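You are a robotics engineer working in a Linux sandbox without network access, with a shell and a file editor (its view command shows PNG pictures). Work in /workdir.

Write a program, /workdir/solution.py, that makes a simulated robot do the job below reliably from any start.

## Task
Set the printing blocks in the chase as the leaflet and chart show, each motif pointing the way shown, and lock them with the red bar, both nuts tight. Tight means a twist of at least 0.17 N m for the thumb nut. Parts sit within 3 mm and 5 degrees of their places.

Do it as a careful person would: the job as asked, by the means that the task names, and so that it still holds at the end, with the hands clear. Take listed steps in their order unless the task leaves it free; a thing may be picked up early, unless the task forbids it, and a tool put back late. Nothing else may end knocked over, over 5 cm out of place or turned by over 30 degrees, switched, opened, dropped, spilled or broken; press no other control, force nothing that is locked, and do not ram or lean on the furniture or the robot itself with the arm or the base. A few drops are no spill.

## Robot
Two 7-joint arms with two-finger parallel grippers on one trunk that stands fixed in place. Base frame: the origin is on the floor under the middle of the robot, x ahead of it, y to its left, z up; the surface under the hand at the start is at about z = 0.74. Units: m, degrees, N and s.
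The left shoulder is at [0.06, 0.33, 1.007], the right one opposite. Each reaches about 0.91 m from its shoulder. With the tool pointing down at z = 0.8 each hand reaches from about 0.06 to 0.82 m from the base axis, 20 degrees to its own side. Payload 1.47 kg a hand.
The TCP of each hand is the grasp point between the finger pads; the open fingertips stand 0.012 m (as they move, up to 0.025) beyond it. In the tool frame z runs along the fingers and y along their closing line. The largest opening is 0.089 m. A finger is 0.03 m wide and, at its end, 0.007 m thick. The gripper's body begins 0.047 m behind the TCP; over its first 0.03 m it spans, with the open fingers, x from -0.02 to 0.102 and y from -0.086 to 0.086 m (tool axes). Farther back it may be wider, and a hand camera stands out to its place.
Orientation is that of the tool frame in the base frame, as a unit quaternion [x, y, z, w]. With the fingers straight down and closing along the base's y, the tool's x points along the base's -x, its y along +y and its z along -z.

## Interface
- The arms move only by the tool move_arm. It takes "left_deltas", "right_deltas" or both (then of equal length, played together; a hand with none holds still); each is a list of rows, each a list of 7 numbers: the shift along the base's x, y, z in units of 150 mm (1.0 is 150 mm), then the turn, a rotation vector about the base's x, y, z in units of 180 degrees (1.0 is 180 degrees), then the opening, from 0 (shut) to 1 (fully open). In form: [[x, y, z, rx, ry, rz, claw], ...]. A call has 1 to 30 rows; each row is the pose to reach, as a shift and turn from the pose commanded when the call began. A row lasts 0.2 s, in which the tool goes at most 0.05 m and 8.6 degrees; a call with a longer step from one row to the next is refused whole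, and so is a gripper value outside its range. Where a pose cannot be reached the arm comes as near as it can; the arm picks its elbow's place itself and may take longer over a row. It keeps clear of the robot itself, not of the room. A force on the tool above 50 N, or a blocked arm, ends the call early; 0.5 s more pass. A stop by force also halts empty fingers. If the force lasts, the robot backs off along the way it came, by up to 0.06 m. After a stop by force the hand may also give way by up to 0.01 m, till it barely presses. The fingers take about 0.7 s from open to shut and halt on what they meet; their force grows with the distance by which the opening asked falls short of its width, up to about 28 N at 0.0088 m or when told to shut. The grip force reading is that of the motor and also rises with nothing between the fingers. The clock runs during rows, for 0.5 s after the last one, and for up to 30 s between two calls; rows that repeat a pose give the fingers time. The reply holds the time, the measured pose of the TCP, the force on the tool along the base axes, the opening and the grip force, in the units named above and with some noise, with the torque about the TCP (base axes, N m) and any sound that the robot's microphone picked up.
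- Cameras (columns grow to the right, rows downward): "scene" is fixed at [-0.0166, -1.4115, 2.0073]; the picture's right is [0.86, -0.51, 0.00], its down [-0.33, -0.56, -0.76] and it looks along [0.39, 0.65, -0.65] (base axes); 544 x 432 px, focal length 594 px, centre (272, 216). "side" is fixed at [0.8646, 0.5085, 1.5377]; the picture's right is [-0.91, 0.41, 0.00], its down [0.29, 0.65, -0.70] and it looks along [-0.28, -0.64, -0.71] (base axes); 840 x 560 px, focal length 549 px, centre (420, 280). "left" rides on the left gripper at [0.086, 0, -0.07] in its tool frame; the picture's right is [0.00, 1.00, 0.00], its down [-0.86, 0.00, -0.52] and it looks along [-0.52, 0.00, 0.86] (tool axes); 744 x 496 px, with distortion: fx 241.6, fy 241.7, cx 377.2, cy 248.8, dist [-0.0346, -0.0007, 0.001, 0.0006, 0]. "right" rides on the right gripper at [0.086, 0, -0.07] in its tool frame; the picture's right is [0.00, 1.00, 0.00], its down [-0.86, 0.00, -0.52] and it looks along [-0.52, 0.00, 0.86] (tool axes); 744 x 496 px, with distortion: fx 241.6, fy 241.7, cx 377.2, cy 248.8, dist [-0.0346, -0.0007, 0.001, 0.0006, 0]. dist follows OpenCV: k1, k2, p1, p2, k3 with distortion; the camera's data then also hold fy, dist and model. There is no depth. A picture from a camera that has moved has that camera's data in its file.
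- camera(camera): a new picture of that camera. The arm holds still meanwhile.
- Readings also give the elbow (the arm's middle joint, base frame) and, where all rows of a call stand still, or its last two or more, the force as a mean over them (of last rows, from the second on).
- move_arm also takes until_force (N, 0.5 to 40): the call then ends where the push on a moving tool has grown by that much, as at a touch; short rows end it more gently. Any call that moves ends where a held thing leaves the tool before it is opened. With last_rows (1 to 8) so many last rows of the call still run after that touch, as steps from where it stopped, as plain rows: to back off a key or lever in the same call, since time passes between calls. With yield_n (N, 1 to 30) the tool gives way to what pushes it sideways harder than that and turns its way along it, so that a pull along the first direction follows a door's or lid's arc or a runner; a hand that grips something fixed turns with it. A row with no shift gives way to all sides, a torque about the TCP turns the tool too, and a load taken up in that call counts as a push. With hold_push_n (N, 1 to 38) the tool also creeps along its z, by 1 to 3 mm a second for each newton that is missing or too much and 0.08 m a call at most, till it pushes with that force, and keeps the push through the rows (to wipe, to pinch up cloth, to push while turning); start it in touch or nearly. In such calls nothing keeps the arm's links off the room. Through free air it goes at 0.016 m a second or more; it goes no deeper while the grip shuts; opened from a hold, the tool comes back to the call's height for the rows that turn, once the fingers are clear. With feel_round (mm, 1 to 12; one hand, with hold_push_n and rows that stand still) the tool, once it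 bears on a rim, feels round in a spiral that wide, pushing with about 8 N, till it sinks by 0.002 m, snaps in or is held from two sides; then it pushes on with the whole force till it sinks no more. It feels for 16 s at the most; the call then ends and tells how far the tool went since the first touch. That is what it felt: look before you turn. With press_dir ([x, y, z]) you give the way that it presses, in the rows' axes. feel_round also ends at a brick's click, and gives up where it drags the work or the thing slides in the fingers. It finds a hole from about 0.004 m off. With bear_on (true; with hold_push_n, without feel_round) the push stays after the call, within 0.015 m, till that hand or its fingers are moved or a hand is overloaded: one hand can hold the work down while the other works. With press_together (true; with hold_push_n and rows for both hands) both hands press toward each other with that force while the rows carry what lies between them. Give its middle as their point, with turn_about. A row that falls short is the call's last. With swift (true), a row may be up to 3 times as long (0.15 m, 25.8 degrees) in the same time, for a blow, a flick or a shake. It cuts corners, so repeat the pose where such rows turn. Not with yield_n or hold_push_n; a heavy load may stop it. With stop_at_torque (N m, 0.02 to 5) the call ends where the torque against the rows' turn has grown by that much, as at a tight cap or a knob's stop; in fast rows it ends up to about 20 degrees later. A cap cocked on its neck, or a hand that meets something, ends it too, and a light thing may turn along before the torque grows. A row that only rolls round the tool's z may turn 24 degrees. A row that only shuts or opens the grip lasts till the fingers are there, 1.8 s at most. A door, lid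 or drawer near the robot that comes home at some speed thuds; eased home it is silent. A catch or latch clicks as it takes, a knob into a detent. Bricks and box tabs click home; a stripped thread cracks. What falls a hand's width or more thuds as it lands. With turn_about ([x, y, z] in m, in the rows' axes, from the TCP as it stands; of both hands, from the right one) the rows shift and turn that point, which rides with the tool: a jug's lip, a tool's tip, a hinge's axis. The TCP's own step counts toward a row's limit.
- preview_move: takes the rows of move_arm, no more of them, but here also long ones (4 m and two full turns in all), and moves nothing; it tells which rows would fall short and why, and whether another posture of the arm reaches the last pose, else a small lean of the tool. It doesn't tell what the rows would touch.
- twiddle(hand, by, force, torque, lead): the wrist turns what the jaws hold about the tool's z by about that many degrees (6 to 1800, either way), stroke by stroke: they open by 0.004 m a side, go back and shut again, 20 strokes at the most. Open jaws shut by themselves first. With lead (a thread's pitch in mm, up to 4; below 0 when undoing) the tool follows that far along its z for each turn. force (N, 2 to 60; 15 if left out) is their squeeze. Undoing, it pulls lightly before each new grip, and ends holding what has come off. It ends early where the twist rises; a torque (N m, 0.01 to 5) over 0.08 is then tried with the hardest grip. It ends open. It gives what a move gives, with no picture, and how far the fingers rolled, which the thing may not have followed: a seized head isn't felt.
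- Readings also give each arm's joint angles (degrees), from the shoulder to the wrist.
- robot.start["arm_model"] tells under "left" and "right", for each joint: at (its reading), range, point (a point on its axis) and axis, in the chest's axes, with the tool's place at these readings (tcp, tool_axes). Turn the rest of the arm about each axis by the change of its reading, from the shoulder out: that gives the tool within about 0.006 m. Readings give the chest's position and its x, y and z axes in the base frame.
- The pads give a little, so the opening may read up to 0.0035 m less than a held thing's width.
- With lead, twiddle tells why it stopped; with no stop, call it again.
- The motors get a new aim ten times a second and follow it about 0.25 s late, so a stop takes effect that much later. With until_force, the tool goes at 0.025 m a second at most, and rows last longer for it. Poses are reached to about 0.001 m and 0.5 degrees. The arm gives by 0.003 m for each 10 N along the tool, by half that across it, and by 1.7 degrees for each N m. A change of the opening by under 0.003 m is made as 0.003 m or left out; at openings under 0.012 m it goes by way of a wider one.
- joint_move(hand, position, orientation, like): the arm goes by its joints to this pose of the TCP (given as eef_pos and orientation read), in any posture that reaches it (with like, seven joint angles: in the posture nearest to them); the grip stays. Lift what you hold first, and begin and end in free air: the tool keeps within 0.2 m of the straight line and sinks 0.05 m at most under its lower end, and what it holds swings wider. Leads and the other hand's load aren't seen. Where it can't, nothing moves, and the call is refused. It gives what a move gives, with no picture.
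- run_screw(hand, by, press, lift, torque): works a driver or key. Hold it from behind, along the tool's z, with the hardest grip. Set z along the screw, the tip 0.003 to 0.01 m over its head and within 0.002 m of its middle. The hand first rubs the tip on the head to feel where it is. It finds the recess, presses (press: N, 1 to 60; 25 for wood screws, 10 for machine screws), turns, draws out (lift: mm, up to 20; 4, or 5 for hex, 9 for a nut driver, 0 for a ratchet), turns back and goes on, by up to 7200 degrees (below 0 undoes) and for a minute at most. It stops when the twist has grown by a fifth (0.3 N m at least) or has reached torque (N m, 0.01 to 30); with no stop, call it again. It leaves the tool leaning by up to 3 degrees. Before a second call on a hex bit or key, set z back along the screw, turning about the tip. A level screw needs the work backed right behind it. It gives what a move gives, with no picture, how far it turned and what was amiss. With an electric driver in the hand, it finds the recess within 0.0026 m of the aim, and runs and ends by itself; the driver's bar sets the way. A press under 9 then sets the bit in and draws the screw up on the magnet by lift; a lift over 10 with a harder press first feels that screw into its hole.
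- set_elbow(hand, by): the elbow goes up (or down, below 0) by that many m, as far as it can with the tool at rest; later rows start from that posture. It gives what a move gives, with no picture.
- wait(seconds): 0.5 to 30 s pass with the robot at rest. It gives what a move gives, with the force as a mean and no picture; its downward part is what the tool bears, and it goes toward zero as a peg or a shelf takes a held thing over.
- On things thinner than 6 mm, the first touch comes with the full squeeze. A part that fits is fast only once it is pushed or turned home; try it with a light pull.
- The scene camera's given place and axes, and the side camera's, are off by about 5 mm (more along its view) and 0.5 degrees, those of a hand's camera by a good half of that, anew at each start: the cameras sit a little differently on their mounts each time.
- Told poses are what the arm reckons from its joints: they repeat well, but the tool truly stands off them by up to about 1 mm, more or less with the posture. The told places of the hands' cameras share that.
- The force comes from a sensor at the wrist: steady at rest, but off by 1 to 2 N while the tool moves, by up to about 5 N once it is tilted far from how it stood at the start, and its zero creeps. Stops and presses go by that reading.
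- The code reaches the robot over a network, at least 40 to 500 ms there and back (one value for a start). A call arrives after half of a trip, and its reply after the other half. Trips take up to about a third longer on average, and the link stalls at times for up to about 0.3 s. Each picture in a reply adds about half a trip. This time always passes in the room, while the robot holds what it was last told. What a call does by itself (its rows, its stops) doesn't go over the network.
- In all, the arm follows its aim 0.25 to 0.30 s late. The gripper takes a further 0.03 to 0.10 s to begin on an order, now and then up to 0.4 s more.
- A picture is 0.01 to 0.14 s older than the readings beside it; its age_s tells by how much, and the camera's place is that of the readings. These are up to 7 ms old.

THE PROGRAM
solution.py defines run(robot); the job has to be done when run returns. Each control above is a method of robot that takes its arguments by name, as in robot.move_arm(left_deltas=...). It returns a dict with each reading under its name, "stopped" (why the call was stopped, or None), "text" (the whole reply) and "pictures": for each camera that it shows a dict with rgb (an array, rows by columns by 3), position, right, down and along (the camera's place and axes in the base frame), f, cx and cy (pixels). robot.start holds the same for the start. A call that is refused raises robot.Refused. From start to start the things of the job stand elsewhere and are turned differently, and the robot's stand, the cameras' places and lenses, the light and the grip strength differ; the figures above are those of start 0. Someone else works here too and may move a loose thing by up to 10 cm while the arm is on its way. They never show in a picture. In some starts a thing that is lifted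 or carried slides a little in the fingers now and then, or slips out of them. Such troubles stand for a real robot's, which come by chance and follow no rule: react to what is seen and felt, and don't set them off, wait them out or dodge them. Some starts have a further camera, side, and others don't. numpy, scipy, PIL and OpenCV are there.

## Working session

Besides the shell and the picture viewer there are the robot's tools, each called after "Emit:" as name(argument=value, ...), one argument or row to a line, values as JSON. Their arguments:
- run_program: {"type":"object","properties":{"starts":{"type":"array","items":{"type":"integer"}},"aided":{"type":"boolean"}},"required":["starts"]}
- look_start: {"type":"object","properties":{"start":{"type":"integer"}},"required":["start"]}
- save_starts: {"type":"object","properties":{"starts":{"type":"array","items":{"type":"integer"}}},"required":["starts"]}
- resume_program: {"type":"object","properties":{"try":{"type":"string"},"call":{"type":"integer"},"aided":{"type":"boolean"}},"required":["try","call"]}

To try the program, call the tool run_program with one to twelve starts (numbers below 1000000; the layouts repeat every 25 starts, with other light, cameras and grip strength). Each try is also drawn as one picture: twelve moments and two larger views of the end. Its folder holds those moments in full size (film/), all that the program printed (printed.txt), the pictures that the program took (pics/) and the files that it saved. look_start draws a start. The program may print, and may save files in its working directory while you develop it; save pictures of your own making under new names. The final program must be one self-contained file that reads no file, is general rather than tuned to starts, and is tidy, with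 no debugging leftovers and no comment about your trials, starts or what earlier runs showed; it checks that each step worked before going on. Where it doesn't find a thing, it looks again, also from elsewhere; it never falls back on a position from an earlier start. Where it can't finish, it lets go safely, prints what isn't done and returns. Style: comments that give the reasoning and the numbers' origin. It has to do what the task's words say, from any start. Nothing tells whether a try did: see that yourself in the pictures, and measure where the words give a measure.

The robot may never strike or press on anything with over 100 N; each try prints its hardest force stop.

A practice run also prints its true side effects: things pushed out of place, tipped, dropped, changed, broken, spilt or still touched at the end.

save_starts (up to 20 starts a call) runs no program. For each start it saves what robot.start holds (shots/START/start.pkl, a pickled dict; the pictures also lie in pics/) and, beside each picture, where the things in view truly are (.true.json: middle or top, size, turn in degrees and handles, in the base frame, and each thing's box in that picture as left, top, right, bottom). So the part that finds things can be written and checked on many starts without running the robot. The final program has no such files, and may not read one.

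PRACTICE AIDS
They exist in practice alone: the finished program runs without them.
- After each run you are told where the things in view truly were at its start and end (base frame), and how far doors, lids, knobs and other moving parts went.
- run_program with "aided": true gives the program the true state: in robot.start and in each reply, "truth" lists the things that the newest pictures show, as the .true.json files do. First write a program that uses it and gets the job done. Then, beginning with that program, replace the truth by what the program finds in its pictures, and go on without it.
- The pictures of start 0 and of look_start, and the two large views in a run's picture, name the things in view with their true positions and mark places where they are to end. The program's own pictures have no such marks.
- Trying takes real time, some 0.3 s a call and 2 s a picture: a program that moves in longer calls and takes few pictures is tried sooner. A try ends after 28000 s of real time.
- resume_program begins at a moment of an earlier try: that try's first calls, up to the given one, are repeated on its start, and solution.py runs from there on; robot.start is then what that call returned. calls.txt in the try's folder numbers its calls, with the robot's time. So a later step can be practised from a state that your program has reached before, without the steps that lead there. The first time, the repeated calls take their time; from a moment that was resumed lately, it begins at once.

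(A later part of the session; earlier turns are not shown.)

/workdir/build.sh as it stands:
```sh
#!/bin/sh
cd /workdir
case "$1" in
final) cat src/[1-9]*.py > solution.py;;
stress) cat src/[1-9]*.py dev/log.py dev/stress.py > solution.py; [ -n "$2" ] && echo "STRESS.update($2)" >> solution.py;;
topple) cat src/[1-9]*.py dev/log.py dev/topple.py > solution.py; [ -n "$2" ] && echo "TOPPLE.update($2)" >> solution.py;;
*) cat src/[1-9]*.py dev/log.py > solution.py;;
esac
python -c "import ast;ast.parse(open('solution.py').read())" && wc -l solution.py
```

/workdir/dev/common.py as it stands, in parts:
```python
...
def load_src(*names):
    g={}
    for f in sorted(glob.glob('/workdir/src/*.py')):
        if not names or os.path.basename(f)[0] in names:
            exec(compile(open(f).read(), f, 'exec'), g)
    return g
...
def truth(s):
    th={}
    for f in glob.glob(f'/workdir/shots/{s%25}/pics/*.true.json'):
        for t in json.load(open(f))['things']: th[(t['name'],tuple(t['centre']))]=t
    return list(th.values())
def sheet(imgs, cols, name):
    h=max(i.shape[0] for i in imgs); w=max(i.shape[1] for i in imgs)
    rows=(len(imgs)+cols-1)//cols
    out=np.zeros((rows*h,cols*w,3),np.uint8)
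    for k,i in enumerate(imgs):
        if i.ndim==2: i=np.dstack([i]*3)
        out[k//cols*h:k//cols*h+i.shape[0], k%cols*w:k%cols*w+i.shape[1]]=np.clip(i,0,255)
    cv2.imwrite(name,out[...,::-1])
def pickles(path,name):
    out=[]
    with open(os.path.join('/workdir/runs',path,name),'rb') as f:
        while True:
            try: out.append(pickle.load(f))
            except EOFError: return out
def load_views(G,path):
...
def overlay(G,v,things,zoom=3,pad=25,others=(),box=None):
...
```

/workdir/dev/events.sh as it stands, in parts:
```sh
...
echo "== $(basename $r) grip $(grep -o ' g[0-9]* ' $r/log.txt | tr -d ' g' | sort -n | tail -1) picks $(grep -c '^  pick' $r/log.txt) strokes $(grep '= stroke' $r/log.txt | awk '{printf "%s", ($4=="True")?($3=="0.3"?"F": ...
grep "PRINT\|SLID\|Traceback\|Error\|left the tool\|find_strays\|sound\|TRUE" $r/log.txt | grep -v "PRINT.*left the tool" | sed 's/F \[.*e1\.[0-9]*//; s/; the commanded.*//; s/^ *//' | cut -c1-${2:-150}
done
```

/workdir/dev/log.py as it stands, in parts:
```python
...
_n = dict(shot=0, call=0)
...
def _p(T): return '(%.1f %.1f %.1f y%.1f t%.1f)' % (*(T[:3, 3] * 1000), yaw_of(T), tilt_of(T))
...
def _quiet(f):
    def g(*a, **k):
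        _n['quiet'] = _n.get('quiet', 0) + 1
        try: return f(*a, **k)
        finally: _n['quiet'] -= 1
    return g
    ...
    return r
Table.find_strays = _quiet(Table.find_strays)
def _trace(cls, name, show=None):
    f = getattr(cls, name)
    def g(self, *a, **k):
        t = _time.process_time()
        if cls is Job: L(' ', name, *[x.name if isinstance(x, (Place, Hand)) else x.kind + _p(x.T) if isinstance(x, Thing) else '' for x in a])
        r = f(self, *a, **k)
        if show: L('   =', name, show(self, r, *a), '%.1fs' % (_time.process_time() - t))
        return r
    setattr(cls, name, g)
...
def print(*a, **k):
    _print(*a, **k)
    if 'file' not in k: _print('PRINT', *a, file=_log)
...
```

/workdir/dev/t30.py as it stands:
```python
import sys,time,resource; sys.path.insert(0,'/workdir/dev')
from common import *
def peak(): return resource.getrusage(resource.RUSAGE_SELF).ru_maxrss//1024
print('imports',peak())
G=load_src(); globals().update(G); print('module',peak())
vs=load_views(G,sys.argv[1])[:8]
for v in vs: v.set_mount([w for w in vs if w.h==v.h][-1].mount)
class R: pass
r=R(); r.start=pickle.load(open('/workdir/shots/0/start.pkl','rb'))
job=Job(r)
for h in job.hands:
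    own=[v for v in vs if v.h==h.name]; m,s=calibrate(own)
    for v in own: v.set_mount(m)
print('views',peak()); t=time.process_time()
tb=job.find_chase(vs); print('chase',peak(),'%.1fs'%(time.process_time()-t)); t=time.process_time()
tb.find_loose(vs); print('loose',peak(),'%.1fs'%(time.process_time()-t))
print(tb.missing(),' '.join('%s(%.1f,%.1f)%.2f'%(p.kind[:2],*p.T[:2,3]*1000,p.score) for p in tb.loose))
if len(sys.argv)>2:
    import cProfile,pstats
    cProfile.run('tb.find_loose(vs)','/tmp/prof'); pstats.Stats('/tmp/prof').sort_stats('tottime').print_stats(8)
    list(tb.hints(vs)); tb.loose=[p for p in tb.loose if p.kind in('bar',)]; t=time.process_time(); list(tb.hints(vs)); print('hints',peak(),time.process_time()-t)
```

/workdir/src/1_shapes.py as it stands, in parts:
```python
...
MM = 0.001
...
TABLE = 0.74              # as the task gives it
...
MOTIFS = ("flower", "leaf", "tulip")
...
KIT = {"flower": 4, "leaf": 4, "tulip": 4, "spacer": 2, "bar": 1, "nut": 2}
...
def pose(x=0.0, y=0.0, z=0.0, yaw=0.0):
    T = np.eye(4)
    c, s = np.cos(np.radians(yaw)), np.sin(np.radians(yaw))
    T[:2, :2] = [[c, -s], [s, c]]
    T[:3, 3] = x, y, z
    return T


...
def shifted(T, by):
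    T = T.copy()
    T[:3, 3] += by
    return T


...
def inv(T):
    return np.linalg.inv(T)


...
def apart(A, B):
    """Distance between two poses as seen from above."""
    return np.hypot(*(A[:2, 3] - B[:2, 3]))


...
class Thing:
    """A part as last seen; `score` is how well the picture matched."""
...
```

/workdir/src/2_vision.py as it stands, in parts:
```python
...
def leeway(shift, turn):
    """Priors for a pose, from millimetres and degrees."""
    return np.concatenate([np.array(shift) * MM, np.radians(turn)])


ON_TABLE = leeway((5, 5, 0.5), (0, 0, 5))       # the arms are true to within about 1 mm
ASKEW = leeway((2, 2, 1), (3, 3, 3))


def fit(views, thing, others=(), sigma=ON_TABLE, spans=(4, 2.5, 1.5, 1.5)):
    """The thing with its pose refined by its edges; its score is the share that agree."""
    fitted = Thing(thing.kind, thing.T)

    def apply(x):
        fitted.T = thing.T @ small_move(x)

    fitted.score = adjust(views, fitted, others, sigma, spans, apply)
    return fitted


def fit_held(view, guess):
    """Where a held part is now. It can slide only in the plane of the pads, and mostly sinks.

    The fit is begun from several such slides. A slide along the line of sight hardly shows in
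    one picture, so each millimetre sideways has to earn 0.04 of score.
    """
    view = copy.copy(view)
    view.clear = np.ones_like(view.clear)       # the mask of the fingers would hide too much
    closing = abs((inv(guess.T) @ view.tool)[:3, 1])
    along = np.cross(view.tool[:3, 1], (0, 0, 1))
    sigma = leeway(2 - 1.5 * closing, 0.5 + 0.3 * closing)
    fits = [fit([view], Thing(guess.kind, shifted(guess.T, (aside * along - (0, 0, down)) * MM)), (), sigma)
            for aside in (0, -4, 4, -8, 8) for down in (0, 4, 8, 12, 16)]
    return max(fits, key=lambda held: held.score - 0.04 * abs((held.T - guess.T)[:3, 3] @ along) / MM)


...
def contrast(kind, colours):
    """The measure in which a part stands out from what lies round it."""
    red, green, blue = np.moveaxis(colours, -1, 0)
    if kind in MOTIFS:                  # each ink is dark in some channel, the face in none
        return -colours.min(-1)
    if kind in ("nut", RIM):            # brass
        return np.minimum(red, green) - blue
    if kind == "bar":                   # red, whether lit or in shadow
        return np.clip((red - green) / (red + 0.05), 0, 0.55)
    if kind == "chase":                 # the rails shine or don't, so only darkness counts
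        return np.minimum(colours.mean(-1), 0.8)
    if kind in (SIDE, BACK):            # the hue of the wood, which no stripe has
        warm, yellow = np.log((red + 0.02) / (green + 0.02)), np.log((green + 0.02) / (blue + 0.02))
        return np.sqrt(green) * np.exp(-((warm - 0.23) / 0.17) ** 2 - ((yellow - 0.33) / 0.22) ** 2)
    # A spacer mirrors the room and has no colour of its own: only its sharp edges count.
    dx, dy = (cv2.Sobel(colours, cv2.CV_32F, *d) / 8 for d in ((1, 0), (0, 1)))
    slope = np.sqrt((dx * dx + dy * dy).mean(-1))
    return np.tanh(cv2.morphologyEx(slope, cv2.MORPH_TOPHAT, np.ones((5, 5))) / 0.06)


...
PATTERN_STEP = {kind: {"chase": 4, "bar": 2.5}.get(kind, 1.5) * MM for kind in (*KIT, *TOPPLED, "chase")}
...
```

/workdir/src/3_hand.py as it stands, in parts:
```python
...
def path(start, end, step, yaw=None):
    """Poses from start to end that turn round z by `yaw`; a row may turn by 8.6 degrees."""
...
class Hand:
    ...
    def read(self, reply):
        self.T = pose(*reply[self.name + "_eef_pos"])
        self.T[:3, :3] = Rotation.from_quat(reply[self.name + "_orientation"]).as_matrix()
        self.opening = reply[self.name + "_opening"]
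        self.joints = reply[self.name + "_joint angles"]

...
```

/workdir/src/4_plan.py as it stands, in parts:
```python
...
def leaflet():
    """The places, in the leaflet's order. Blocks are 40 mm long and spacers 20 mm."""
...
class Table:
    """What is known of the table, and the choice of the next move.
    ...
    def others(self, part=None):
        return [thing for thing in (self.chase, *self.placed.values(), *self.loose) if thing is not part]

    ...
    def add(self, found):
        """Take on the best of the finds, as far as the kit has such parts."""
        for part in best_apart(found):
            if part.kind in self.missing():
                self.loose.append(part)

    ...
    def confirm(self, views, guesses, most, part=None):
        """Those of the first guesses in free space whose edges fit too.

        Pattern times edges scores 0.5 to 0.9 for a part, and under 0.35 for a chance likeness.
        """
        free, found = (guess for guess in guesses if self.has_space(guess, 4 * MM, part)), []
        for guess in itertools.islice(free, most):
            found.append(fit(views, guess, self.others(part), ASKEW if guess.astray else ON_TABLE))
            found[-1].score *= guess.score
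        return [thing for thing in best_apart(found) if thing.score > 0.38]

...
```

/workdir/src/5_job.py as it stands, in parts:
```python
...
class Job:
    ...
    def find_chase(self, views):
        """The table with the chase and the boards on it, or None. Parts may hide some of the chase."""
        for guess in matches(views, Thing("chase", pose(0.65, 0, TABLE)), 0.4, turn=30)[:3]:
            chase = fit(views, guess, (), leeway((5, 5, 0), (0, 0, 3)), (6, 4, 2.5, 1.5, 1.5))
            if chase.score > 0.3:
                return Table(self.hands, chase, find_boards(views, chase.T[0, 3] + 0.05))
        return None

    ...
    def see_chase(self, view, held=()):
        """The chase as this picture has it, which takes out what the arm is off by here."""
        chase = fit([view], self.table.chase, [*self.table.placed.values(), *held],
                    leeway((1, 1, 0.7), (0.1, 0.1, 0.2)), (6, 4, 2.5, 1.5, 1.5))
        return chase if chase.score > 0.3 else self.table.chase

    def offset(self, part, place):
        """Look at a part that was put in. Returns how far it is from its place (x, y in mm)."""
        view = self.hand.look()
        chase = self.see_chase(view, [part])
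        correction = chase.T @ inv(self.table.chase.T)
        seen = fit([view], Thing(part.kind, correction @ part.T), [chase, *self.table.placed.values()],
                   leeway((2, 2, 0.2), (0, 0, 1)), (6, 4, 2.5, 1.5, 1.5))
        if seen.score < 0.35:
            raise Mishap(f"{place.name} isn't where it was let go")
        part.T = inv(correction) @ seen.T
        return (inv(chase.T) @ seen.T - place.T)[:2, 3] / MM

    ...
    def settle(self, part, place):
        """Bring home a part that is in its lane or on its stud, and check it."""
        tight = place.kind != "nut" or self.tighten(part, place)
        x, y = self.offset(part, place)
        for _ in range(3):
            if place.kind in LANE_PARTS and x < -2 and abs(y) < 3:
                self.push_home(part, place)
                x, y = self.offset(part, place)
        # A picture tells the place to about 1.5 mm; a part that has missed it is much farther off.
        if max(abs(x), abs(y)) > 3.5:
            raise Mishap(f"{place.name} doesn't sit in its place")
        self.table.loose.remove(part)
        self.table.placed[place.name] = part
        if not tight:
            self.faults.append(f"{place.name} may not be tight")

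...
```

```bash
cd /workdir; python - <<'E'
def sub(path, pairs):
    s=open(path).read()
    for a,b in pairs:
        assert s.count(a)==1,(path,s.count(a),a)
        s=s.replace(a,b)
    open(path,'w').write(s)
sub('src/2_vision.py',[
('''        return -colours.min(-1)
''','''        return -np.minimum(np.minimum(red, green), blue)
'''),
('''        return np.minimum(colours.mean(-1), 0.8)
''','''        return np.minimum((red + green + blue) / 3, 0.8)
'''),
('''    dx, dy = (cv2.Sobel(colours, cv2.CV_32F, *d) / 8 for d in ((1, 0), (0, 1)))
    slope = np.sqrt((dx * dx + dy * dy).mean(-1))
''','''    slope = np.sqrt(sum(cv2.Sobel(channel, cv2.CV_32F, *way, scale=1 / 8) ** 2
                        for channel in (red, green, blue) for way in ((1, 0), (0, 1))) / 3)
''')])
E
python dev/t30.py 024_start50;  grep -n -B12 -A14 "the bar isn't where" runs/024_start48/log.txt | cut -c1-200; grep "= find_loose" runs/024_start48/log.txt | grep -o "ba([^)]*)[0-9.]*"
```

```text
imports 43
module 94
views 159
chase 162 0.4s
loose 239 12.1s
[] ba(762.8,-164.0)0.92 nu(690.5,-529.9)0.85 le(604.3,195.4)0.83 fl(615.3,-642.2)0.83 le(534.4,-11.8)0.82 fl(719.0,-621.7)0.80 le(695.3,71.6)0.80 nu(556.0,287.8)0.79 fl(800.8,69.2)0.77 tu(548.6,83.2)0.75 le(376.1,-311.3)0.75 tu(473.3,55.9)0.74 tu(399.1,-205.8)0.73 fl(524.7,-533.2)0.72 sp(782.6,-378.0)0.70 tu(541.0,-380.4)0.70 sp(756.7,134.6)0.61
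516-      .275 492s move r [502.8 -168.0 869.7] h-0.1 o88.7 g0 F [0.1, 0.5, -0.8] tz-0.050 [ 18  -1   1 145 -32  15  49] e1.30  
517-      .276 494s join r [300.0 -549.8 1000.0] h-40.2 o88.7 g0 F [0.3, 0.4, -0.6] tz0.000 [-42 -30   0 139   0  70  -2] e1.29  
518-      .277 496s move r [300.9 -550.3 1000.2] h-39.6 o88.7 g0 F [0.1, 0.5, -0.6] tz0.000 [-42 -29   0 139   0  71  -3] e1.29  
519-  pick bar(758.7 40.6 738.4 y-160.9 t0.0) 
520-      .278 498s join l [660.6 82.8 870.3] h19.3 o48.1 g0 F [-0.2, 0.1, 1.2] tz-0.020 [ 27  32  -2  92 -14  45  54] e1.23  
521-      .279 501s move l [758.1 39.3 819.6] h18.8 o68.0 g0 F [-0.1, 0.3, 1.3] tz-0.020 [ 26  63  -1  48 -12  58  50] e1.09  
522-      [shot 59 left call 280 ]
523-      fit bar [59] pre 0.80 score 0.47 (760.4 41.8 739.1 y-160.9 t0.0) d [ 0.4 -0.5  0.7] [0. 0. 0.]
524-      fit bar [59] pre 0.79 score 0.47 (760.4 41.8 739.1 y-160.9 t0.0) d [ 0.4 -0.5  0.7] [0. 0. 0.]
525-      fit bar [59] pre 0.66 score 0.57 (738.9 34.4 739.2 y19.1 t0.0) d [-0.7  0.6  0.7] [ 0.  0. -0.]
526-      fit bar [59] pre 0.56 score 0.25 (738.9 103.4 738.4 y-160.9 t0.0) d [ 0.6 -0.8 -0. ] [ 0.  0. -0.]
527-      fit bar [59] pre 0.52 score 0.26 (758.2 -21.5 738.8 y19.2 t0.0) d [-3.3  1.   0.4] [ 0.  0. -5.]
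528:PRINT the bar: the bar isn't where it was
529-  get_clear
530-      .281 502s move l [758.2 39.3 819.0] h18.8 o76.0 g0 F [-0.1, -0.1, 1.3] tz-0.010 [ 26  63  -1  48 -12  58  50] e1.09  
531-      .282 504s move l [758.6 39.0 864.1] h18.8 o76.0 g0 F [-0.3, 0.0, 1.3] tz-0.020 [ 26  61  -1  45 -11  63  49] e1.10  
532-  survey
533-  overview 
534-      .283 506s move l [659.9 79.5 868.7] h18.8 o88.7 g0 F [0.0, 0.3, 1.3] tz-0.030 [ 27  32  -2  92 -14  44  54] e1.23  
535-      .284 509s join l [370.3 419.4 939.0] h0.2 o88.7 g0 F [0.0, 0.0, 1.5] tz-0.010 [-55 -55  34 164  52  52 -57] e1.21  
536-      .285 510s move l [370.2 420.7 940.3] h-0.3 o88.7 g0 F [-0.1, 0.0, 1.1] tz-0.020 [-55 -54  34 164  52  52 -58] e1.21  
537-      [shot 60 left call 286 ]
538-      .287 512s join l [620.5 399.3 939.4] h-0.2 o88.7 g0 F [0.0, 0.2, 1.2] tz-0.030 [ 24   7 -32 124  14  26 -19] e1.29  
539-      .288 514s move l [620.0 400.3 939.8] h0.1 o88.7 g0 F [-0.1, 0.0, 1.4] tz-0.020 [ 23   6 -31 125  15  26 -19] e1.29  
540-      [shot 61 left call 289 ]
541-      .290 517s join l [620.4 100.0 940.3] h0.0 o88.7 g0 F [0.0, 0.2, 1.1] tz-0.030 [ -7  16  33 112 -33  36  48] e1.28  
542-      .291 518s move l [619.3 99.8 939.5] h-0.2 o88.7 g0 F [-0.2, 0.3, 1.1] tz-0.030 [ -6  16  33 112 -34  36  48] e1.28  
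ba(759,41,738 t0)0.93
```

```bash
cd /workdir; c() { sed 's/ tz.*e1\.[0-9]*//; s/; the commanded.*//; s/^ *//' | cut -c1-170; }; echo 49; grep -B12 -A3 "PRINT the flower of column 3" runs/024_start49/log.txt | c;  echo 56; grep -B8 -A3 "PRINT the spacer" runs/024_start56/log.txt | c; echo 65; grep -B8 -A3 "PRINT the bar" runs/024_start65/log.txt | c
```

```text
49
.192 417s move r [626.5 -429.2 772.6] h-23.2 o48.0 g0 F [0.0, -0.1, 0.0] uf 
= descend 0.2 0.0s
.193 419s move r [626.4 -429.2 772.8] h-23.2 o40.0 g28 F [-0.1, -0.1, -0.1]  
put_in flower(627.2 -429.4 740.7 y-23.5 t0.0)   the flower of column 3
.194 422s move r [674.9 -180.4 824.8] h-0.0 o40.0 g28 F [0.1, 0.0, -0.3]  
[shot 39 right call 195 ]
held flower [39] 0.87 a-0.2 z-1.3 c-0.1 
fit chase [39] pre 0.45 score 0.83 (702.0 -149.8 739.8 y0.0 t0.0) d [ 0.2 -0.6 -0.2] [-0.  -0.   0.1]
.196 424s move r [675.7 -180.7 814.2] h0.0 o20.0 g3 F [-0.1, 0.1, 0.0] uf stopped in row 3 (right hand): the held thing left the tool
= descend 33.4 0.0s
.197 426s move r [676.0 -180.6 859.9] h0.0 o0.0 g22 F [0.2, 0.0, -0.1]  
.198 428s move r [675.5 -180.0 823.7] h-0.0 o0.0 g23 F [0.0, -0.1, -0.1]  
PRINT the flower of column 3: the part isn't in the fingers as it should be
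get_clear
.199 429s move r [675.5 -180.1 824.0] h-0.0 o8.0 g0 F [0.0, 0.0, -0.1]  
.200 430s move r [675.5 -179.9 868.9] h-0.0 o8.0 g0 F [0.0, 0.0, -0.1]  
56
.89 163s move r [646.1 -48.7 870.0] h0.0 o28.1 g0 F [0.5, -0.2, 0.1]  
.90 165s join r [644.3 -371.6 870.8] h60.7 o28.1 g0 F [0.5, -0.1, 0.0]  
.91 167s move r [644.1 -370.4 812.4] h60.7 o28.1 g0 F [0.4, -0.3, 0.1]  
[shot 24 right call 92 ]
fit spacer [24] pre 0.71 score 0.94 (643.6 -370.8 740.2 y-29.0 t0.0) d [-0.7 -0.1  0.1] [0.  0.  0.2]
.93 171s move r [643.5 -370.6 767.6] h61.2 o28.1 g0 F [0.3, -0.3, 0.0] uf 
= descend -0.5 0.0s
.94 172s move r [643.5 -370.6 767.6] h61.2 o0.0 g17 F [0.2, -0.4, 0.0]  
PRINT the spacer of column 4: the part isn't in the fingers as it should be
get_clear
.95 173s move r [643.5 -370.6 767.6] h61.2 o7.9 g0 F [0.3, -0.2, 0.1]  
.96 174s move r [643.8 -370.6 812.9] h61.2 o7.9 g0 F [0.2, -0.7, -0.1]  
65
.305 570s move r [502.6 -219.0 870.0] h0.1 o19.5 g0 F [-0.3, 0.1, 0.1]  
.306 574s join r [697.7 -205.1 869.7] h90.0 o19.5 g0 F [-0.2, -0.2, 0.4]  
.307 575s move r [738.9 -196.7 821.4] h90.0 o19.5 g0 F [0.3, 0.0, 0.3]  
[shot 65 right call 308 ]
fit bar [65] pre 0.80 score 1.00 (737.3 -197.5 738.6 y0.1 t0.0) d [-1.2 -0.7 -1.2] [0. 0. 0.]
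.309 579s move r [737.3 -197.4 775.1] h90.0 o19.5 g0 F [0.0, 0.0, 0.1] uf 
= descend 0.2 0.0s
.310 580s move r [737.3 -197.4 775.1] h90.0 o0.0 g20 F [0.1, 0.1, 0.0]  
PRINT the bar: the part isn't in the fingers as it should be
get_clear
.311 581s move r [737.3 -197.4 775.1] h90.0 o8.0 g0 F [0.0, 0.1, 0.3]  
.312 583s move r [737.3 -197.4 820.7] h90.0 o8.0 g0 F [-0.2, 0.1, 0.2]  
```

```bash
cd /workdir; for s in 56 65; do echo $s; grep "= find_loose\|= find_strays" runs/024_start$s/log.txt | grep -o "\(sp\|ba\)[a-z]*([^)]*)[0-9.]*" | tr '\n' ' '; echo; done; grep -A14 "next_move.* bar" runs/024_start48/log.txt | grep "next_move\|fit bar\|held bar" | cut -c1-170; python - <<'E'
import sys; sys.path.insert(0,'/workdir/dev')
from common import *
G=load_src(); globals().update(G)
vs=load_views(G,'024_start48'); v=vs[59]
t=Thing('bar',pose(.7604,.0418,.7391,-160.9))
im=overlay(G,v,[t],zoom=2,pad=30)
sheet([im],1,'/tmp/a.png')
E
```

```text
56
sp(644,-371,740 t0)0.49 sp(503,51,738 t0)0.63 ba(835,-9,738 t0)0.69 sp(642,-303,740 t0)0.45 ba(835,-9,738 t0)0.60 
65
sp(404,-33,740 t0)0.58 sp(704,-409,740 t0)0.60 ba(739,-197,740 t0)0.65 sp(488,-62,740 t0)0.57 sp(704,-410,739 t0)0.64 ba(739,-197,740 t0)0.70 ba(757,-149,740 t0)0.79 
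   = next_move direct False cost 3.2 left bar(758.7 40.6 738.4 y-160.9 t0.0) lean 16 width 60 drop (525.0 150.0 740.0 y120.0 t0.0) 0.2s
      fit bar [59] pre 0.80 score 0.47 (760.4 41.8 739.1 y-160.9 t0.0) d [ 0.4 -0.5  0.7] [0. 0. 0.]
      fit bar [59] pre 0.79 score 0.47 (760.4 41.8 739.1 y-160.9 t0.0) d [ 0.4 -0.5  0.7] [0. 0. 0.]
      fit bar [59] pre 0.66 score 0.57 (738.9 34.4 739.2 y19.1 t0.0) d [-0.7  0.6  0.7] [ 0.  0. -0.]
      fit bar [59] pre 0.56 score 0.25 (738.9 103.4 738.4 y-160.9 t0.0) d [ 0.6 -0.8 -0. ] [ 0.  0. -0.]
      fit bar [59] pre 0.52 score 0.26 (758.2 -21.5 738.8 y19.2 t0.0) d [-3.3  1.   0.4] [ 0.  0. -5.]
   = next_move direct True cost 3.0 left bar(757.2 39.2 740.7 y-160.6 t5.1) lean 12 width 12 drop (524.0 -98.4 748.0 y0.1 t0.0) 0.0s
      fit bar [72] pre 0.79 score 1.00 (758.7 40.6 739.0 y-160.9 t0.5) d [ 0.7 -0.8 -1.8] [ 0.2 -4.5 -0.3]
   = next_move direct True cost 3.7 left bar(758.7 40.6 739.0 y-160.9 t0.5) lean 16 width 12 drop (524.0 -98.4 748.0 y0.1 t0.0) 0.0s
      fit bar [77] pre 0.78 score 1.00 (758.5 40.4 739.2 y-160.9 t0.5) d [0.3 0.2 0.2] [ 0.  0. -0.]
```

View /tmp/a.png

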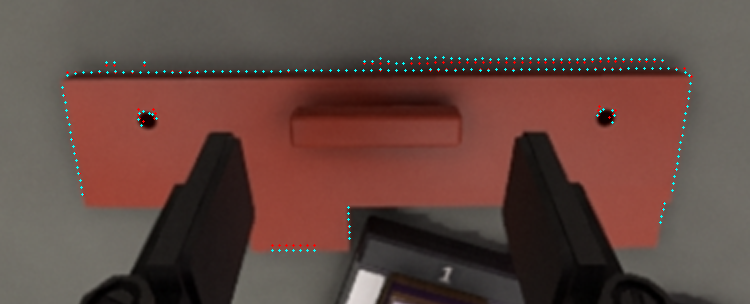

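```bash
cd /workdir; python - <<'E'
import re,glob,collections,numpy as np
D=collections.defaultdict(list)
for f in sorted(glob.glob('runs/02*/log.txt')):
    L=open(f).read().split('\n')
    for i,l in enumerate(L):
        m=re.match(r'  pick (\w+)\(',l)
        if m:
            for k in L[i+1:i+12]:
                q=re.match(r'      fit %s \[(\d+)\] pre ([\d.]+) score ([\d.]+)'%m[1],k)
                if q: D[m[1]].append((round(float(q[2])*float(q[3]),2),float(q[3]),f.split('/')[1][4:],int(q[1]))); break
        m=re.match(r'  offset (\w+)\(',l)
        if m:
            for k in L[i+1:i+6]:
                q=re.match(r'      fit %s \[(\d+)\] pre ([\d.]+) score ([\d.]+)'%m[1],k)
                if q: D['off '+m[1]].append((float(q[3]),f.split('/')[1][4:],int(q[1]))); break
        q=re.match(r'      held (\w+) \[(\d+)\] ([\d.]+)',l)
        if q: D['held '+q[1]].append((float(q[3]),f.split('/')[1][4:],int(q[2])))
        q=re.match(r'      fit chase \[(\d+)\] pre [\d.]+ score ([\d.]+)',l)
        if q: D['chase'].append((float(q[2]),f.split('/')[1][4:],int(q[1])))
for k,v in sorted(D.items()):
    v.sort(); print(k,len(v),'med',v[len(v)//2][0],v[:4])
O=[]
for f in sorted(glob.glob('runs/02[2-9]*/log.txt')):
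    for m in re.finditer(r'= offset \[\s*([-\d.]+)\s+([-\d.]+)\s*\]',open(f).read()): O.append((float(m[1]),float(m[2])))
O=np.array(O); print(len(O),np.percentile(O,[0,1,5,50,95,99,100],axis=0).T)
E
```

```text
bar 32 med 0.87 [(0.38, 0.47, 'start48', 59), (0.41, 0.5, 'start54', 58), (0.43, 0.55, 'start51', 58), (0.43, 0.56, 'start43', 59)]
chase 1026 med 0.81 [(0.53, 'start48', 86), (0.53, 'start54', 68), (0.53, 'start65', 79), (0.54, 'start36', 215)]
flower 105 med 0.72 [(0.34, 0.43, 'start39', 37), (0.42, 0.54, 'start45', 116), (0.45, 0.56, 'start49', 68), (0.46, 0.59, 'start38', 16)]
held bar 27 med 0.84 [(0.69, 'start48', 78), (0.7, 'start33', 110), (0.71, 'start54', 61), (0.76, 'start32', 266)]
held flower 100 med 0.9 [(0.65, 'start32', 212), (0.82, 'start46', 29), (0.82, 'start46', 35), (0.84, 'start36', 191)]
held leaf 103 med 0.88 [(0.53, 'start34', 46), (0.75, 'start41', 67), (0.77, 'start35', 108), (0.78, 'start42', 61)]
held nut 52 med 0.91 [(0.47, 'start36', 258), (0.7, 'start42', 76), (0.72, 'start36', 296), (0.75, 'start36', 218)]
held spacer 52 med 0.9 [(0.66, 'start38', 13), (0.7, 'start36', 165), (0.76, 'start41', 13), (0.78, 'start32', 9)]
held tulip 102 med 0.88 [(0.68, 'start36', 179), (0.69, 'start46', 23), (0.72, 'start57', 46), (0.73, 'start52', 29)]
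leaf 112 med 0.86 [(0.03, 0.05, 'start41', 21), (0.45, 0.52, 'start51', 51), (0.66, 0.7, 'start51', 19), (0.7, 0.75, 'start37', 39)]
nut 54 med 0.92 [(0.71, 0.79, 'start36', 312), (0.74, 0.82, 'start36', 217), (0.78, 0.85, 'start33', 134), (0.78, 0.89, 'start33', 112)]
off bar 24 med 0.95 [(0.79, 'start52', 79), (0.85, 'start42', 70), (0.89, 'start32', 267), (0.89, 'start38', 60)]
off flower 115 med 0.89 [(0.51, 'start48', 50), (0.64, 'start34', 54), (0.64, 'start52', 18), (0.65, 'start37', 18)]
off leaf 134 med 0.96 [(0.5, 'start42', 22), (0.52, 'start42', 44), (0.57, 'start34', 21), (0.6, 'start52', 21)]
off nut 48 med 0.91 [(0.58, 'start36', 299), (0.82, 'start46', 64), (0.83, 'start46', 68), (0.86, 'start36', 315)]
off spacer 99 med 0.83 [(0.66, 'start56', 22), (0.67, 'start37', 10), (0.67, 'start51', 10), (0.67, 'start52', 14)]
off tulip 130 med 0.95 [(0.56, 'start53', 43), (0.59, 'start52', 66), (0.62, 'start52', 27), (0.63, 'start41', 59)]
spacer 58 med 0.7 [(0.38, 0.59, 'start36', 164), (0.51, 0.87, 'start39', 12), (0.57, 0.8, 'start54', 8), (0.57, 0.82, 'start48', 12)]
tulip 108 med 0.88 [(0.73, 0.79, 'start45', 107), (0.73, 0.79, 'start56', 50), (0.73, 0.81, 'start35', 98), (0.75, 0.82, 'start32', 222)]
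435 [[-45.5   -44.766 -25.46   -1.      0.4     0.766   1.3  ]
 [ -1.4    -1.     -0.9     0.2     0.8     1.      1.3  ]]
```

```bash
cd /workdir; cat > dev/t31.py <<'E'
import sys,time; sys.path.insert(0,'/workdir/dev')
from common import *
G=load_src(); globals().update(G)
np.set_printoptions(precision=1,suppress=True,linewidth=200)
KIND={'flower block':'flower','leaf block':'leaf','tulip block':'tulip','half spacer':'spacer','locking bar':'bar','thumb nut':'nut'}
cases=[('024_start48',59),('024_start54',58),('024_start51',58),('022_start43',59),('022_start39',37),('022_start45',116),('024_start49',68),('022_start38',16),('024_start51',51),('024_start51',19)]
ims=[]
for run,n in cases:
    vs=load_views(G,run); v=vs[n]
    f=[x for x in pickles(run,'fits.pkl') if x['shots']==[n]][0]
    g=Thing(f['kind'],f['T0']); st=PATTERN_STEP[g.kind]
    tr=[]
    for t in truth(int(run.split('start')[1])):
        if KIND[t['name']]==g.kind:
            P=pose(*t['centre'][:2],TABLE,t['yaw']+90)
            tr.append(P@pose(-.02) if g.kind=='bar' else P)
    P=min(tr,key=lambda P:apart(P,g.T))
    out=[]
    for d in ((0,0),(1,0),(-1,0),(0,1),(0,-1)):
        r=fit([v],Thing(g.kind,g.T@pose(d[0]*st,d[1]*st)))
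        out.append('%.2f %s'%(r.score,(r.T-P)[:3,3]*1000))
    print(run,n,g.kind,'%.2f'%f['score'],'guess',(g.T-P)[:3,3]*1000,' | '.join(out))
    if g.kind!='bar': ims.append(overlay(G,v,[Thing(g.kind,f['T'])],zoom=3,pad=12))
sheet(ims,3,'/tmp/a.png')
E
python dev/t31.py
```

```text
024_start48 59 bar 0.47 guess [ 4.1  1.9 -1.6] 0.47 [ 3.5  2.3 -0.9] | 1.00 [ 0.9  1.4 -0.8] | 0.29 [ 7.   3.5 -0.9] | 0.47 [ 3.5  2.3 -0.9] | 0.47 [ 3.5  2.3 -0.9]
024_start54 58 bar 0.50 guess [3.8 1.5 0.2] 0.50 [ 2.2  1.7 -1.2] | 1.00 [-0.6  0.9 -1.2] | 0.30 [ 5.4  2.7 -1.2] | 0.38 [2.8 0.7 0.1] | 0.50 [ 2.2  1.7 -1.2]
024_start51 58 bar 0.55 guess [ 2.5  1.3 -1.2] 0.55 [ 2.8  0.7 -0.3] | 0.99 [-0.   0.6 -0.2] | 0.37 [ 4.5  0.8 -0.3] | 0.55 [ 2.8  0.7 -0.3] | 0.54 [ 2.8  0.7 -0.3]
022_start43 59 bar 0.56 guess [ 2.2 -0.4 -1. ] 0.56 [ 1.2 -0.3 -0.7] | 1.00 [ 0.3 -0.6 -0.7] | 0.53 [ 2.9 -0.4 -0.7] | 0.55 [ 1.3 -0.3 -0.7] | 0.56 [ 1.3 -0.3 -0.7]
022_start39 37 flower 0.43 guess [ 2.9 -0.2  0.4] 0.43 [ 2.3 -0.1  0. ] | 0.57 [ 3.1  0.2 -0. ] | 0.85 [ 0.9 -0.3 -0.3] | 0.57 [ 3.1  0.2 -0. ] | 0.55 [ 3.1  0.1 -0.1]
022_start45 116 flower 0.54 guess [ 1.8 -0.1  0.5] 0.54 [2.3 0.3 0. ] | 0.54 [2.3 0.3 0. ] | 0.79 [-0.4  0.3 -0.1] | 0.53 [2.3 0.3 0. ] | 0.54 [2.3 0.3 0.1]
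024_start49 68 flower 0.56 guess [ 3.6 -0.3  1.6] 0.56 [ 3.8 -0.3  1.3] | 0.56 [ 3.8 -0.3  1.3] | 0.79 [ 1.1 -0.6  1. ] | 0.56 [ 3.8 -0.3  1.3] | 0.89 [ 1.5 -0.5  0.8]
022_start38 16 flower 0.59 guess [2.6 1.5 0.5] 0.59 [2.4 1.2 0.2] | 0.57 [2.8 1.2 0.1] | 0.97 [ 0.5  1.1 -0.1] | 0.60 [2.7 1.2 0.2] | 0.58 [2.8 1.2 0. ]
024_start51 51 leaf 0.52 guess [ 2.  -0.2 -0. ] 0.52 [ 1.6  0.2 -0. ] | 0.90 [ 0.1  0.4 -0.3] | 0.55 [ 2.1  0.2 -0.1] | 0.90 [ 0.2  0.4 -0.3] | 0.90 [ 0.2  0.4 -0.3]
024_start51 19 leaf 0.70 guess [ 0.3 -0.2 -1. ] 0.70 [ 0.   0.1 -0.6] | 0.71 [ 0.   0.1 -0.6] | 0.79 [-0.4 -0.5 -0.9] | 0.71 [ 0.   0.1 -0.6] | 0.71 [ 0.   0.1 -0.6]
```

View /tmp/a.png

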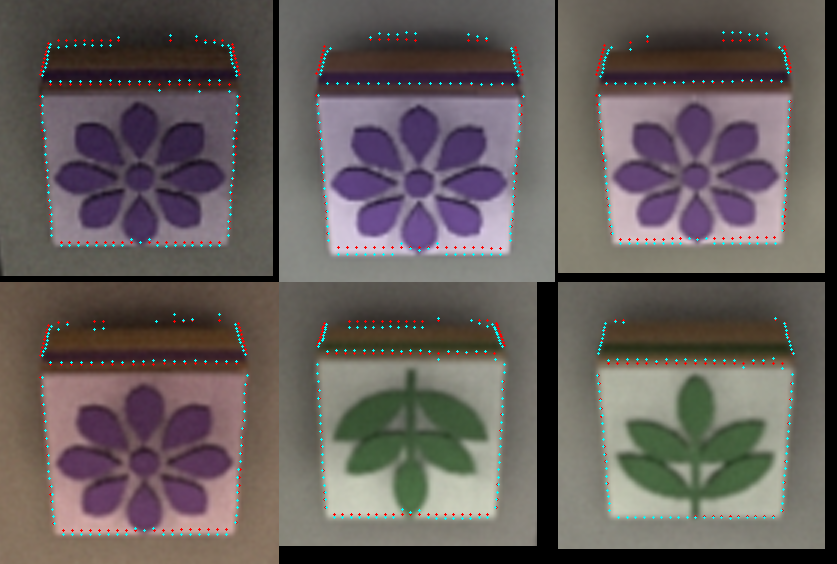

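```bash
cd /workdir; python - <<'E'
def sub(path, pairs):
    s=open(path).read()
    for a,b in pairs:
        assert s.count(a)==1,(path,s.count(a),a)
        s=s.replace(a,b)
    open(path,'w').write(s)
sub('src/2_vision.py',[
('''def fit_held(view, guess):
''','''def fit_close(view, thing, *arguments):
    """The best of three fits in one picture, begun nearer to the camera and farther off.

    Seen aslant, a part has parallel edges some 2 mm apart, and a fit can lock on the wrong one.
    """
    sight = (thing.T[:3, 3] - view.eye) * (1, 1, 0)
    starts = (shifted(thing.T, k * MM * sight / np.linalg.norm(sight)) for k in (0, 2.3, -2.3))
    return max((fit([view], Thing(thing.kind, T), *arguments) for T in starts), key=lambda seen: seen.score)


def fit_held(view, guess):
''')])
E
cat > dev/t32.py <<'E'
import sys,time,collections; sys.path.insert(0,'/workdir/dev')
from common import *
G=load_src(); globals().update(G)
np.set_printoptions(precision=2,suppress=True,linewidth=200)
KIND={'flower block':'flower','leaf block':'leaf','tulip block':'tulip','half spacer':'spacer','locking bar':'bar','thumb nut':'nut'}
R=collections.defaultdict(list)
for run in sys.argv[1:]:
    vs=load_views(G,run); F=pickles(run,'fits.pkl'); placed=[]; done=set()
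    for i,f in enumerate(F):
        if len(f['shots'])!=1 or f.get('held') or f['kind'] not in KIT or f['shots'][0] in done: continue
        n=f['shots'][0]; v=vs[n]; done.add(n); g=Thing(f['kind'],f['T0'])
        if F[i-1]['kind']=='chase' and F[i-1]['shots']==[n]:
            ch=Thing('chase',F[i-1]['T']); others=[ch]+[p for p in placed if apart(p.T,g.T)>.019]
            a=(others,leeway((2,2,.2),(0,0,1)),(6,4,2.5,1.5,1.5))
            r1=fit([v],g,*a); r2=fit_close(v,g,*a)
            pl=min((p for p in leaflet() if p.kind==g.kind),key=lambda p:apart(ch.T@p.T,g.T))
            if apart(ch.T@pl.T,g.T)<.004:
                placed.append(Thing(g.kind,ch.T@pl.T))
                R['off '+('block' if g.kind in MOTIFS else g.kind)].append([r1.score,r2.score,*((inv(ch.T)@r.T-pl.T)[0,3]*1000 for r in(r1,r2))])
        else:
            tr=[]
            for t in truth(int(run.split('start')[1])):
                if KIND[t['name']]==g.kind:
                    P=pose(*t['centre'][:2],TABLE,t['yaw']+90); tr.append(P@pose(-.02) if g.kind=='bar' else P)
            P=min(tr,key=lambda P:apart(P,g.T))
            if apart(P,g.T)<.006:
                r1=fit([v],g); r2=fit_close(v,g)
                R['pick '+('block' if g.kind in MOTIFS else g.kind)].append([r1.score,r2.score,apart(r1.T,P)*1000,apart(r2.T,P)*1000])
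for k,v in sorted(R.items()):
    v=np.array(v); print(k,len(v),'min score',v[:,:2].min(0),'single',np.percentile(v[:,2],[0,5,50,95,100]),'multi',np.percentile(v[:,3],[0,5,50,95,100]))
E
python dev/t32.py $(cd runs; ls -d 022* 023* 024* | grep -v "start50\|start55")
```

```text
off bar 20 min score [0.8 0.8] single [-2.   -1.62 -0.62  0.38  0.4 ] multi [-2.   -1.62 -0.62  0.37  0.4 ]
off block 269 min score [0.48 0.54] single [-3.59 -2.58 -1.32  0.41  1.22] multi [-2.76 -2.22 -1.19  0.11  1.89]
off nut 40 min score [0.82 0.82] single [-2.91 -1.2   0.25  0.64  0.82] multi [-2.9  -1.2   0.25  0.64  0.82]
off spacer 40 min score [0.7  0.72] single [-1.19 -0.97 -0.72  0.32  0.52] multi [-1.63 -1.06 -0.77  0.39  0.44]
pick bar 22 min score [0.47 0.77] single [0.25 0.34 0.9  2.87 4.21] multi [0.25 0.34 0.85 1.75 2.38]
pick block 239 min score [0.43 0.75] single [0.04 0.15 0.7  1.77 3.77] multi [0.04 0.16 0.7  1.56 2.02]
pick nut 19 min score [0.93 0.94] single [0.19 0.3  0.67 1.3  1.41] multi [0.19 0.3  0.67 1.3  1.41]
pick spacer 39 min score [0.77 0.77] single [0.17 0.31 0.64 1.56 1.85] multi [0.16 0.31 0.64 1.56 1.85]
```

```bash
cd /workdir; python - <<'E'
def sub(path, pairs):
    s=open(path).read()
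    for a,b in pairs:
        assert s.count(a)==1,(path,s.count(a),a)
        s=s.replace(a,b)
    open(path,'w').write(s)
sub('src/4_plan.py',[
('''            found.append(fit(views, guess, self.others(part), ASKEW if guess.astray else ON_TABLE))
''','''            rest = guess, self.others(part), ASKEW if guess.astray else ON_TABLE
            found.append(fit(views, *rest) if len(views) > 1 else fit_close(views[0], *rest))
''')])
sub('src/5_job.py',[
('''        seen = fit([view], Thing(part.kind, correction @ part.T), [chase, *self.table.placed.values()],
                   leeway((2, 2, 0.2), (0, 0, 1)), (6, 4, 2.5, 1.5, 1.5))
''','''        seen = fit_close(view, Thing(part.kind, correction @ part.T), [chase, *self.table.placed.values()],
                         leeway((2, 2, 0.2), (0, 0, 1)), WIDE)
'''),
('leeway((5, 5, 0), (0, 0, 3)), (6, 4, 2.5, 1.5, 1.5))','leeway((5, 5, 0), (0, 0, 3)), WIDE)'),
('leeway((1, 1, 0.7), (0.1, 0.1, 0.2)), (6, 4, 2.5, 1.5, 1.5))','leeway((1, 1, 0.7), (0.1, 0.1, 0.2)), WIDE)'),
('''        # A picture tells the place to about 1.5 mm; a part that has missed it is much farther off.
        if max(abs(x), abs(y)) > 3.5:
''','''        # The rails or the studs hold a part to 0.5 mm, and what follows it closes a small gap.
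        # A picture can be 3 mm out; a part that has missed its place is much farther off.
        if max(abs(x), abs(y)) > 4.5:
''')])
sub('src/2_vision.py',[
('''ASKEW = leeway((2, 2, 1), (3, 3, 3))
''','''ASKEW = leeway((2, 2, 1), (3, 3, 3))
NARROW, WIDE = (4, 2.5, 1.5, 1.5), (6, 4, 2.5, 1.5, 1.5)    # spans; close up, a pixel is 0.5 mm
'''),
('sigma=ON_TABLE, spans=(4, 2.5, 1.5, 1.5)):','sigma=ON_TABLE, spans=NARROW):')])
sub('dev/log.py',[
('''Table.find_strays = _quiet(Table.find_strays)
''','''Table.find_strays = _quiet(Table.find_strays)
_close = _quiet(fit_close)
def fit_close(view, thing, *a):
    r = _close(view, thing, *a); d = inv(thing.T) @ r.T
    if not _n.get('quiet'):
        L('      fit', thing.kind, [view.number], 'pre %.2f score %.2f' % (thing.score, r.score), _p(r.T), 'd', np.round(d[:3, 3] * 1000, 1))
        with open('fits.pkl', 'ab') as f: _pk.dump(dict(shots=[view.number], kind=thing.kind, T0=thing.T, T=r.T, score=r.score), f)
    return r
''')])
E
grep -A30 "PRINT the tulip of column 4" runs/024_start52/log.txt | grep -v "^      \." | cut -c1-200 | head -20;  grep "= find_loose\|= find_strays" runs/024_start52/log.txt runs/024_start49/log.txt runs/024_start53/log.txt | cut -c1-170; ./build.sh
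```

```text
PRINT the tulip of column 4: stopped in row 15 (right hand): the held thing left the tool; the commanded pose is now the measured one
  get_clear
  survey
  overview 
      [shot 49 right call 249 ]
      [shot 50 right call 252 ]
      [shot 51 right call 255 ]
      [shot 52 right call 258 ]
      [shot 53 left call 263 ]
      [shot 54 left call 266 ]
      [shot 55 left call 269 ]
runs/024_start52/log.txt:   = find_loose [] tu(352,-136,740 t0)0.62 fl(654,375,739 t0)0.64 sp(397,215,739 t0)0.64 nu(586,292,739 t0)0.67 tu(453,478,738 t0)0.67 le(678,303
runs/024_start52/log.txt:   = find_loose ['tulip', 'block on its side', 'block on its back'] nu(586,292,739 t0)0.67 fl(786,-303,741 t0)0.74 nu(741,-371,740 t0)0.78 le(784
runs/024_start52/log.txt:   = find_strays [] tu(652,8,749 t1)0.63 nu(586,292,739 t0)0.67 fl(786,-303,741 t0)0.74 nu(741,-371,740 t0)0.78 le(784,419,739 t0)0.80 ba(775,100
runs/024_start49/log.txt:   = find_loose [] sp(693,-331,740 t0)0.42 tu(411,-378,739 t0)0.50 sp(742,94,739 t0)0.54 ba(738,-132,738 t0)0.57 fl(546,-384,741 t0)0.58 tu(427,-
runs/024_start49/log.txt:   = find_loose ['flower', 'block on its side', 'block on its back'] tu(410,-378,739 t0)0.51 tu(427,-121,738 t0)0.57 nu(783,-301,740 t0)0.58 ba(7
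runs/024_start49/log.txt:   = find_strays [] fl(676,-180,749 t2)0.74 tu(410,-378,739 t0)0.51 tu(427,-121,738 t0)0.57 nu(783,-301,740 t0)0.58 ba(739,-131,738 t0)0.58 nu(67
runs/024_start53/log.txt:   = find_loose [] sp(681,-173,740 t0)0.58 sp(438,116,739 t0)0.60 fl(373,-189,740 t0)0.70 fl(553,-447,741 t0)0.73 fl(393,-105,740 t0)0.75 nu(479,
runs/024_start53/log.txt:   = find_loose [] fl(554,-447,741 t0)0.72 nu(479,256,739 t0)0.74 le(470,-75,740 t0)0.77 tu(735,-183,741 t0)0.80 nu(604,-343,740 t0)0.82 ba(746,-
1675 solution.py
```

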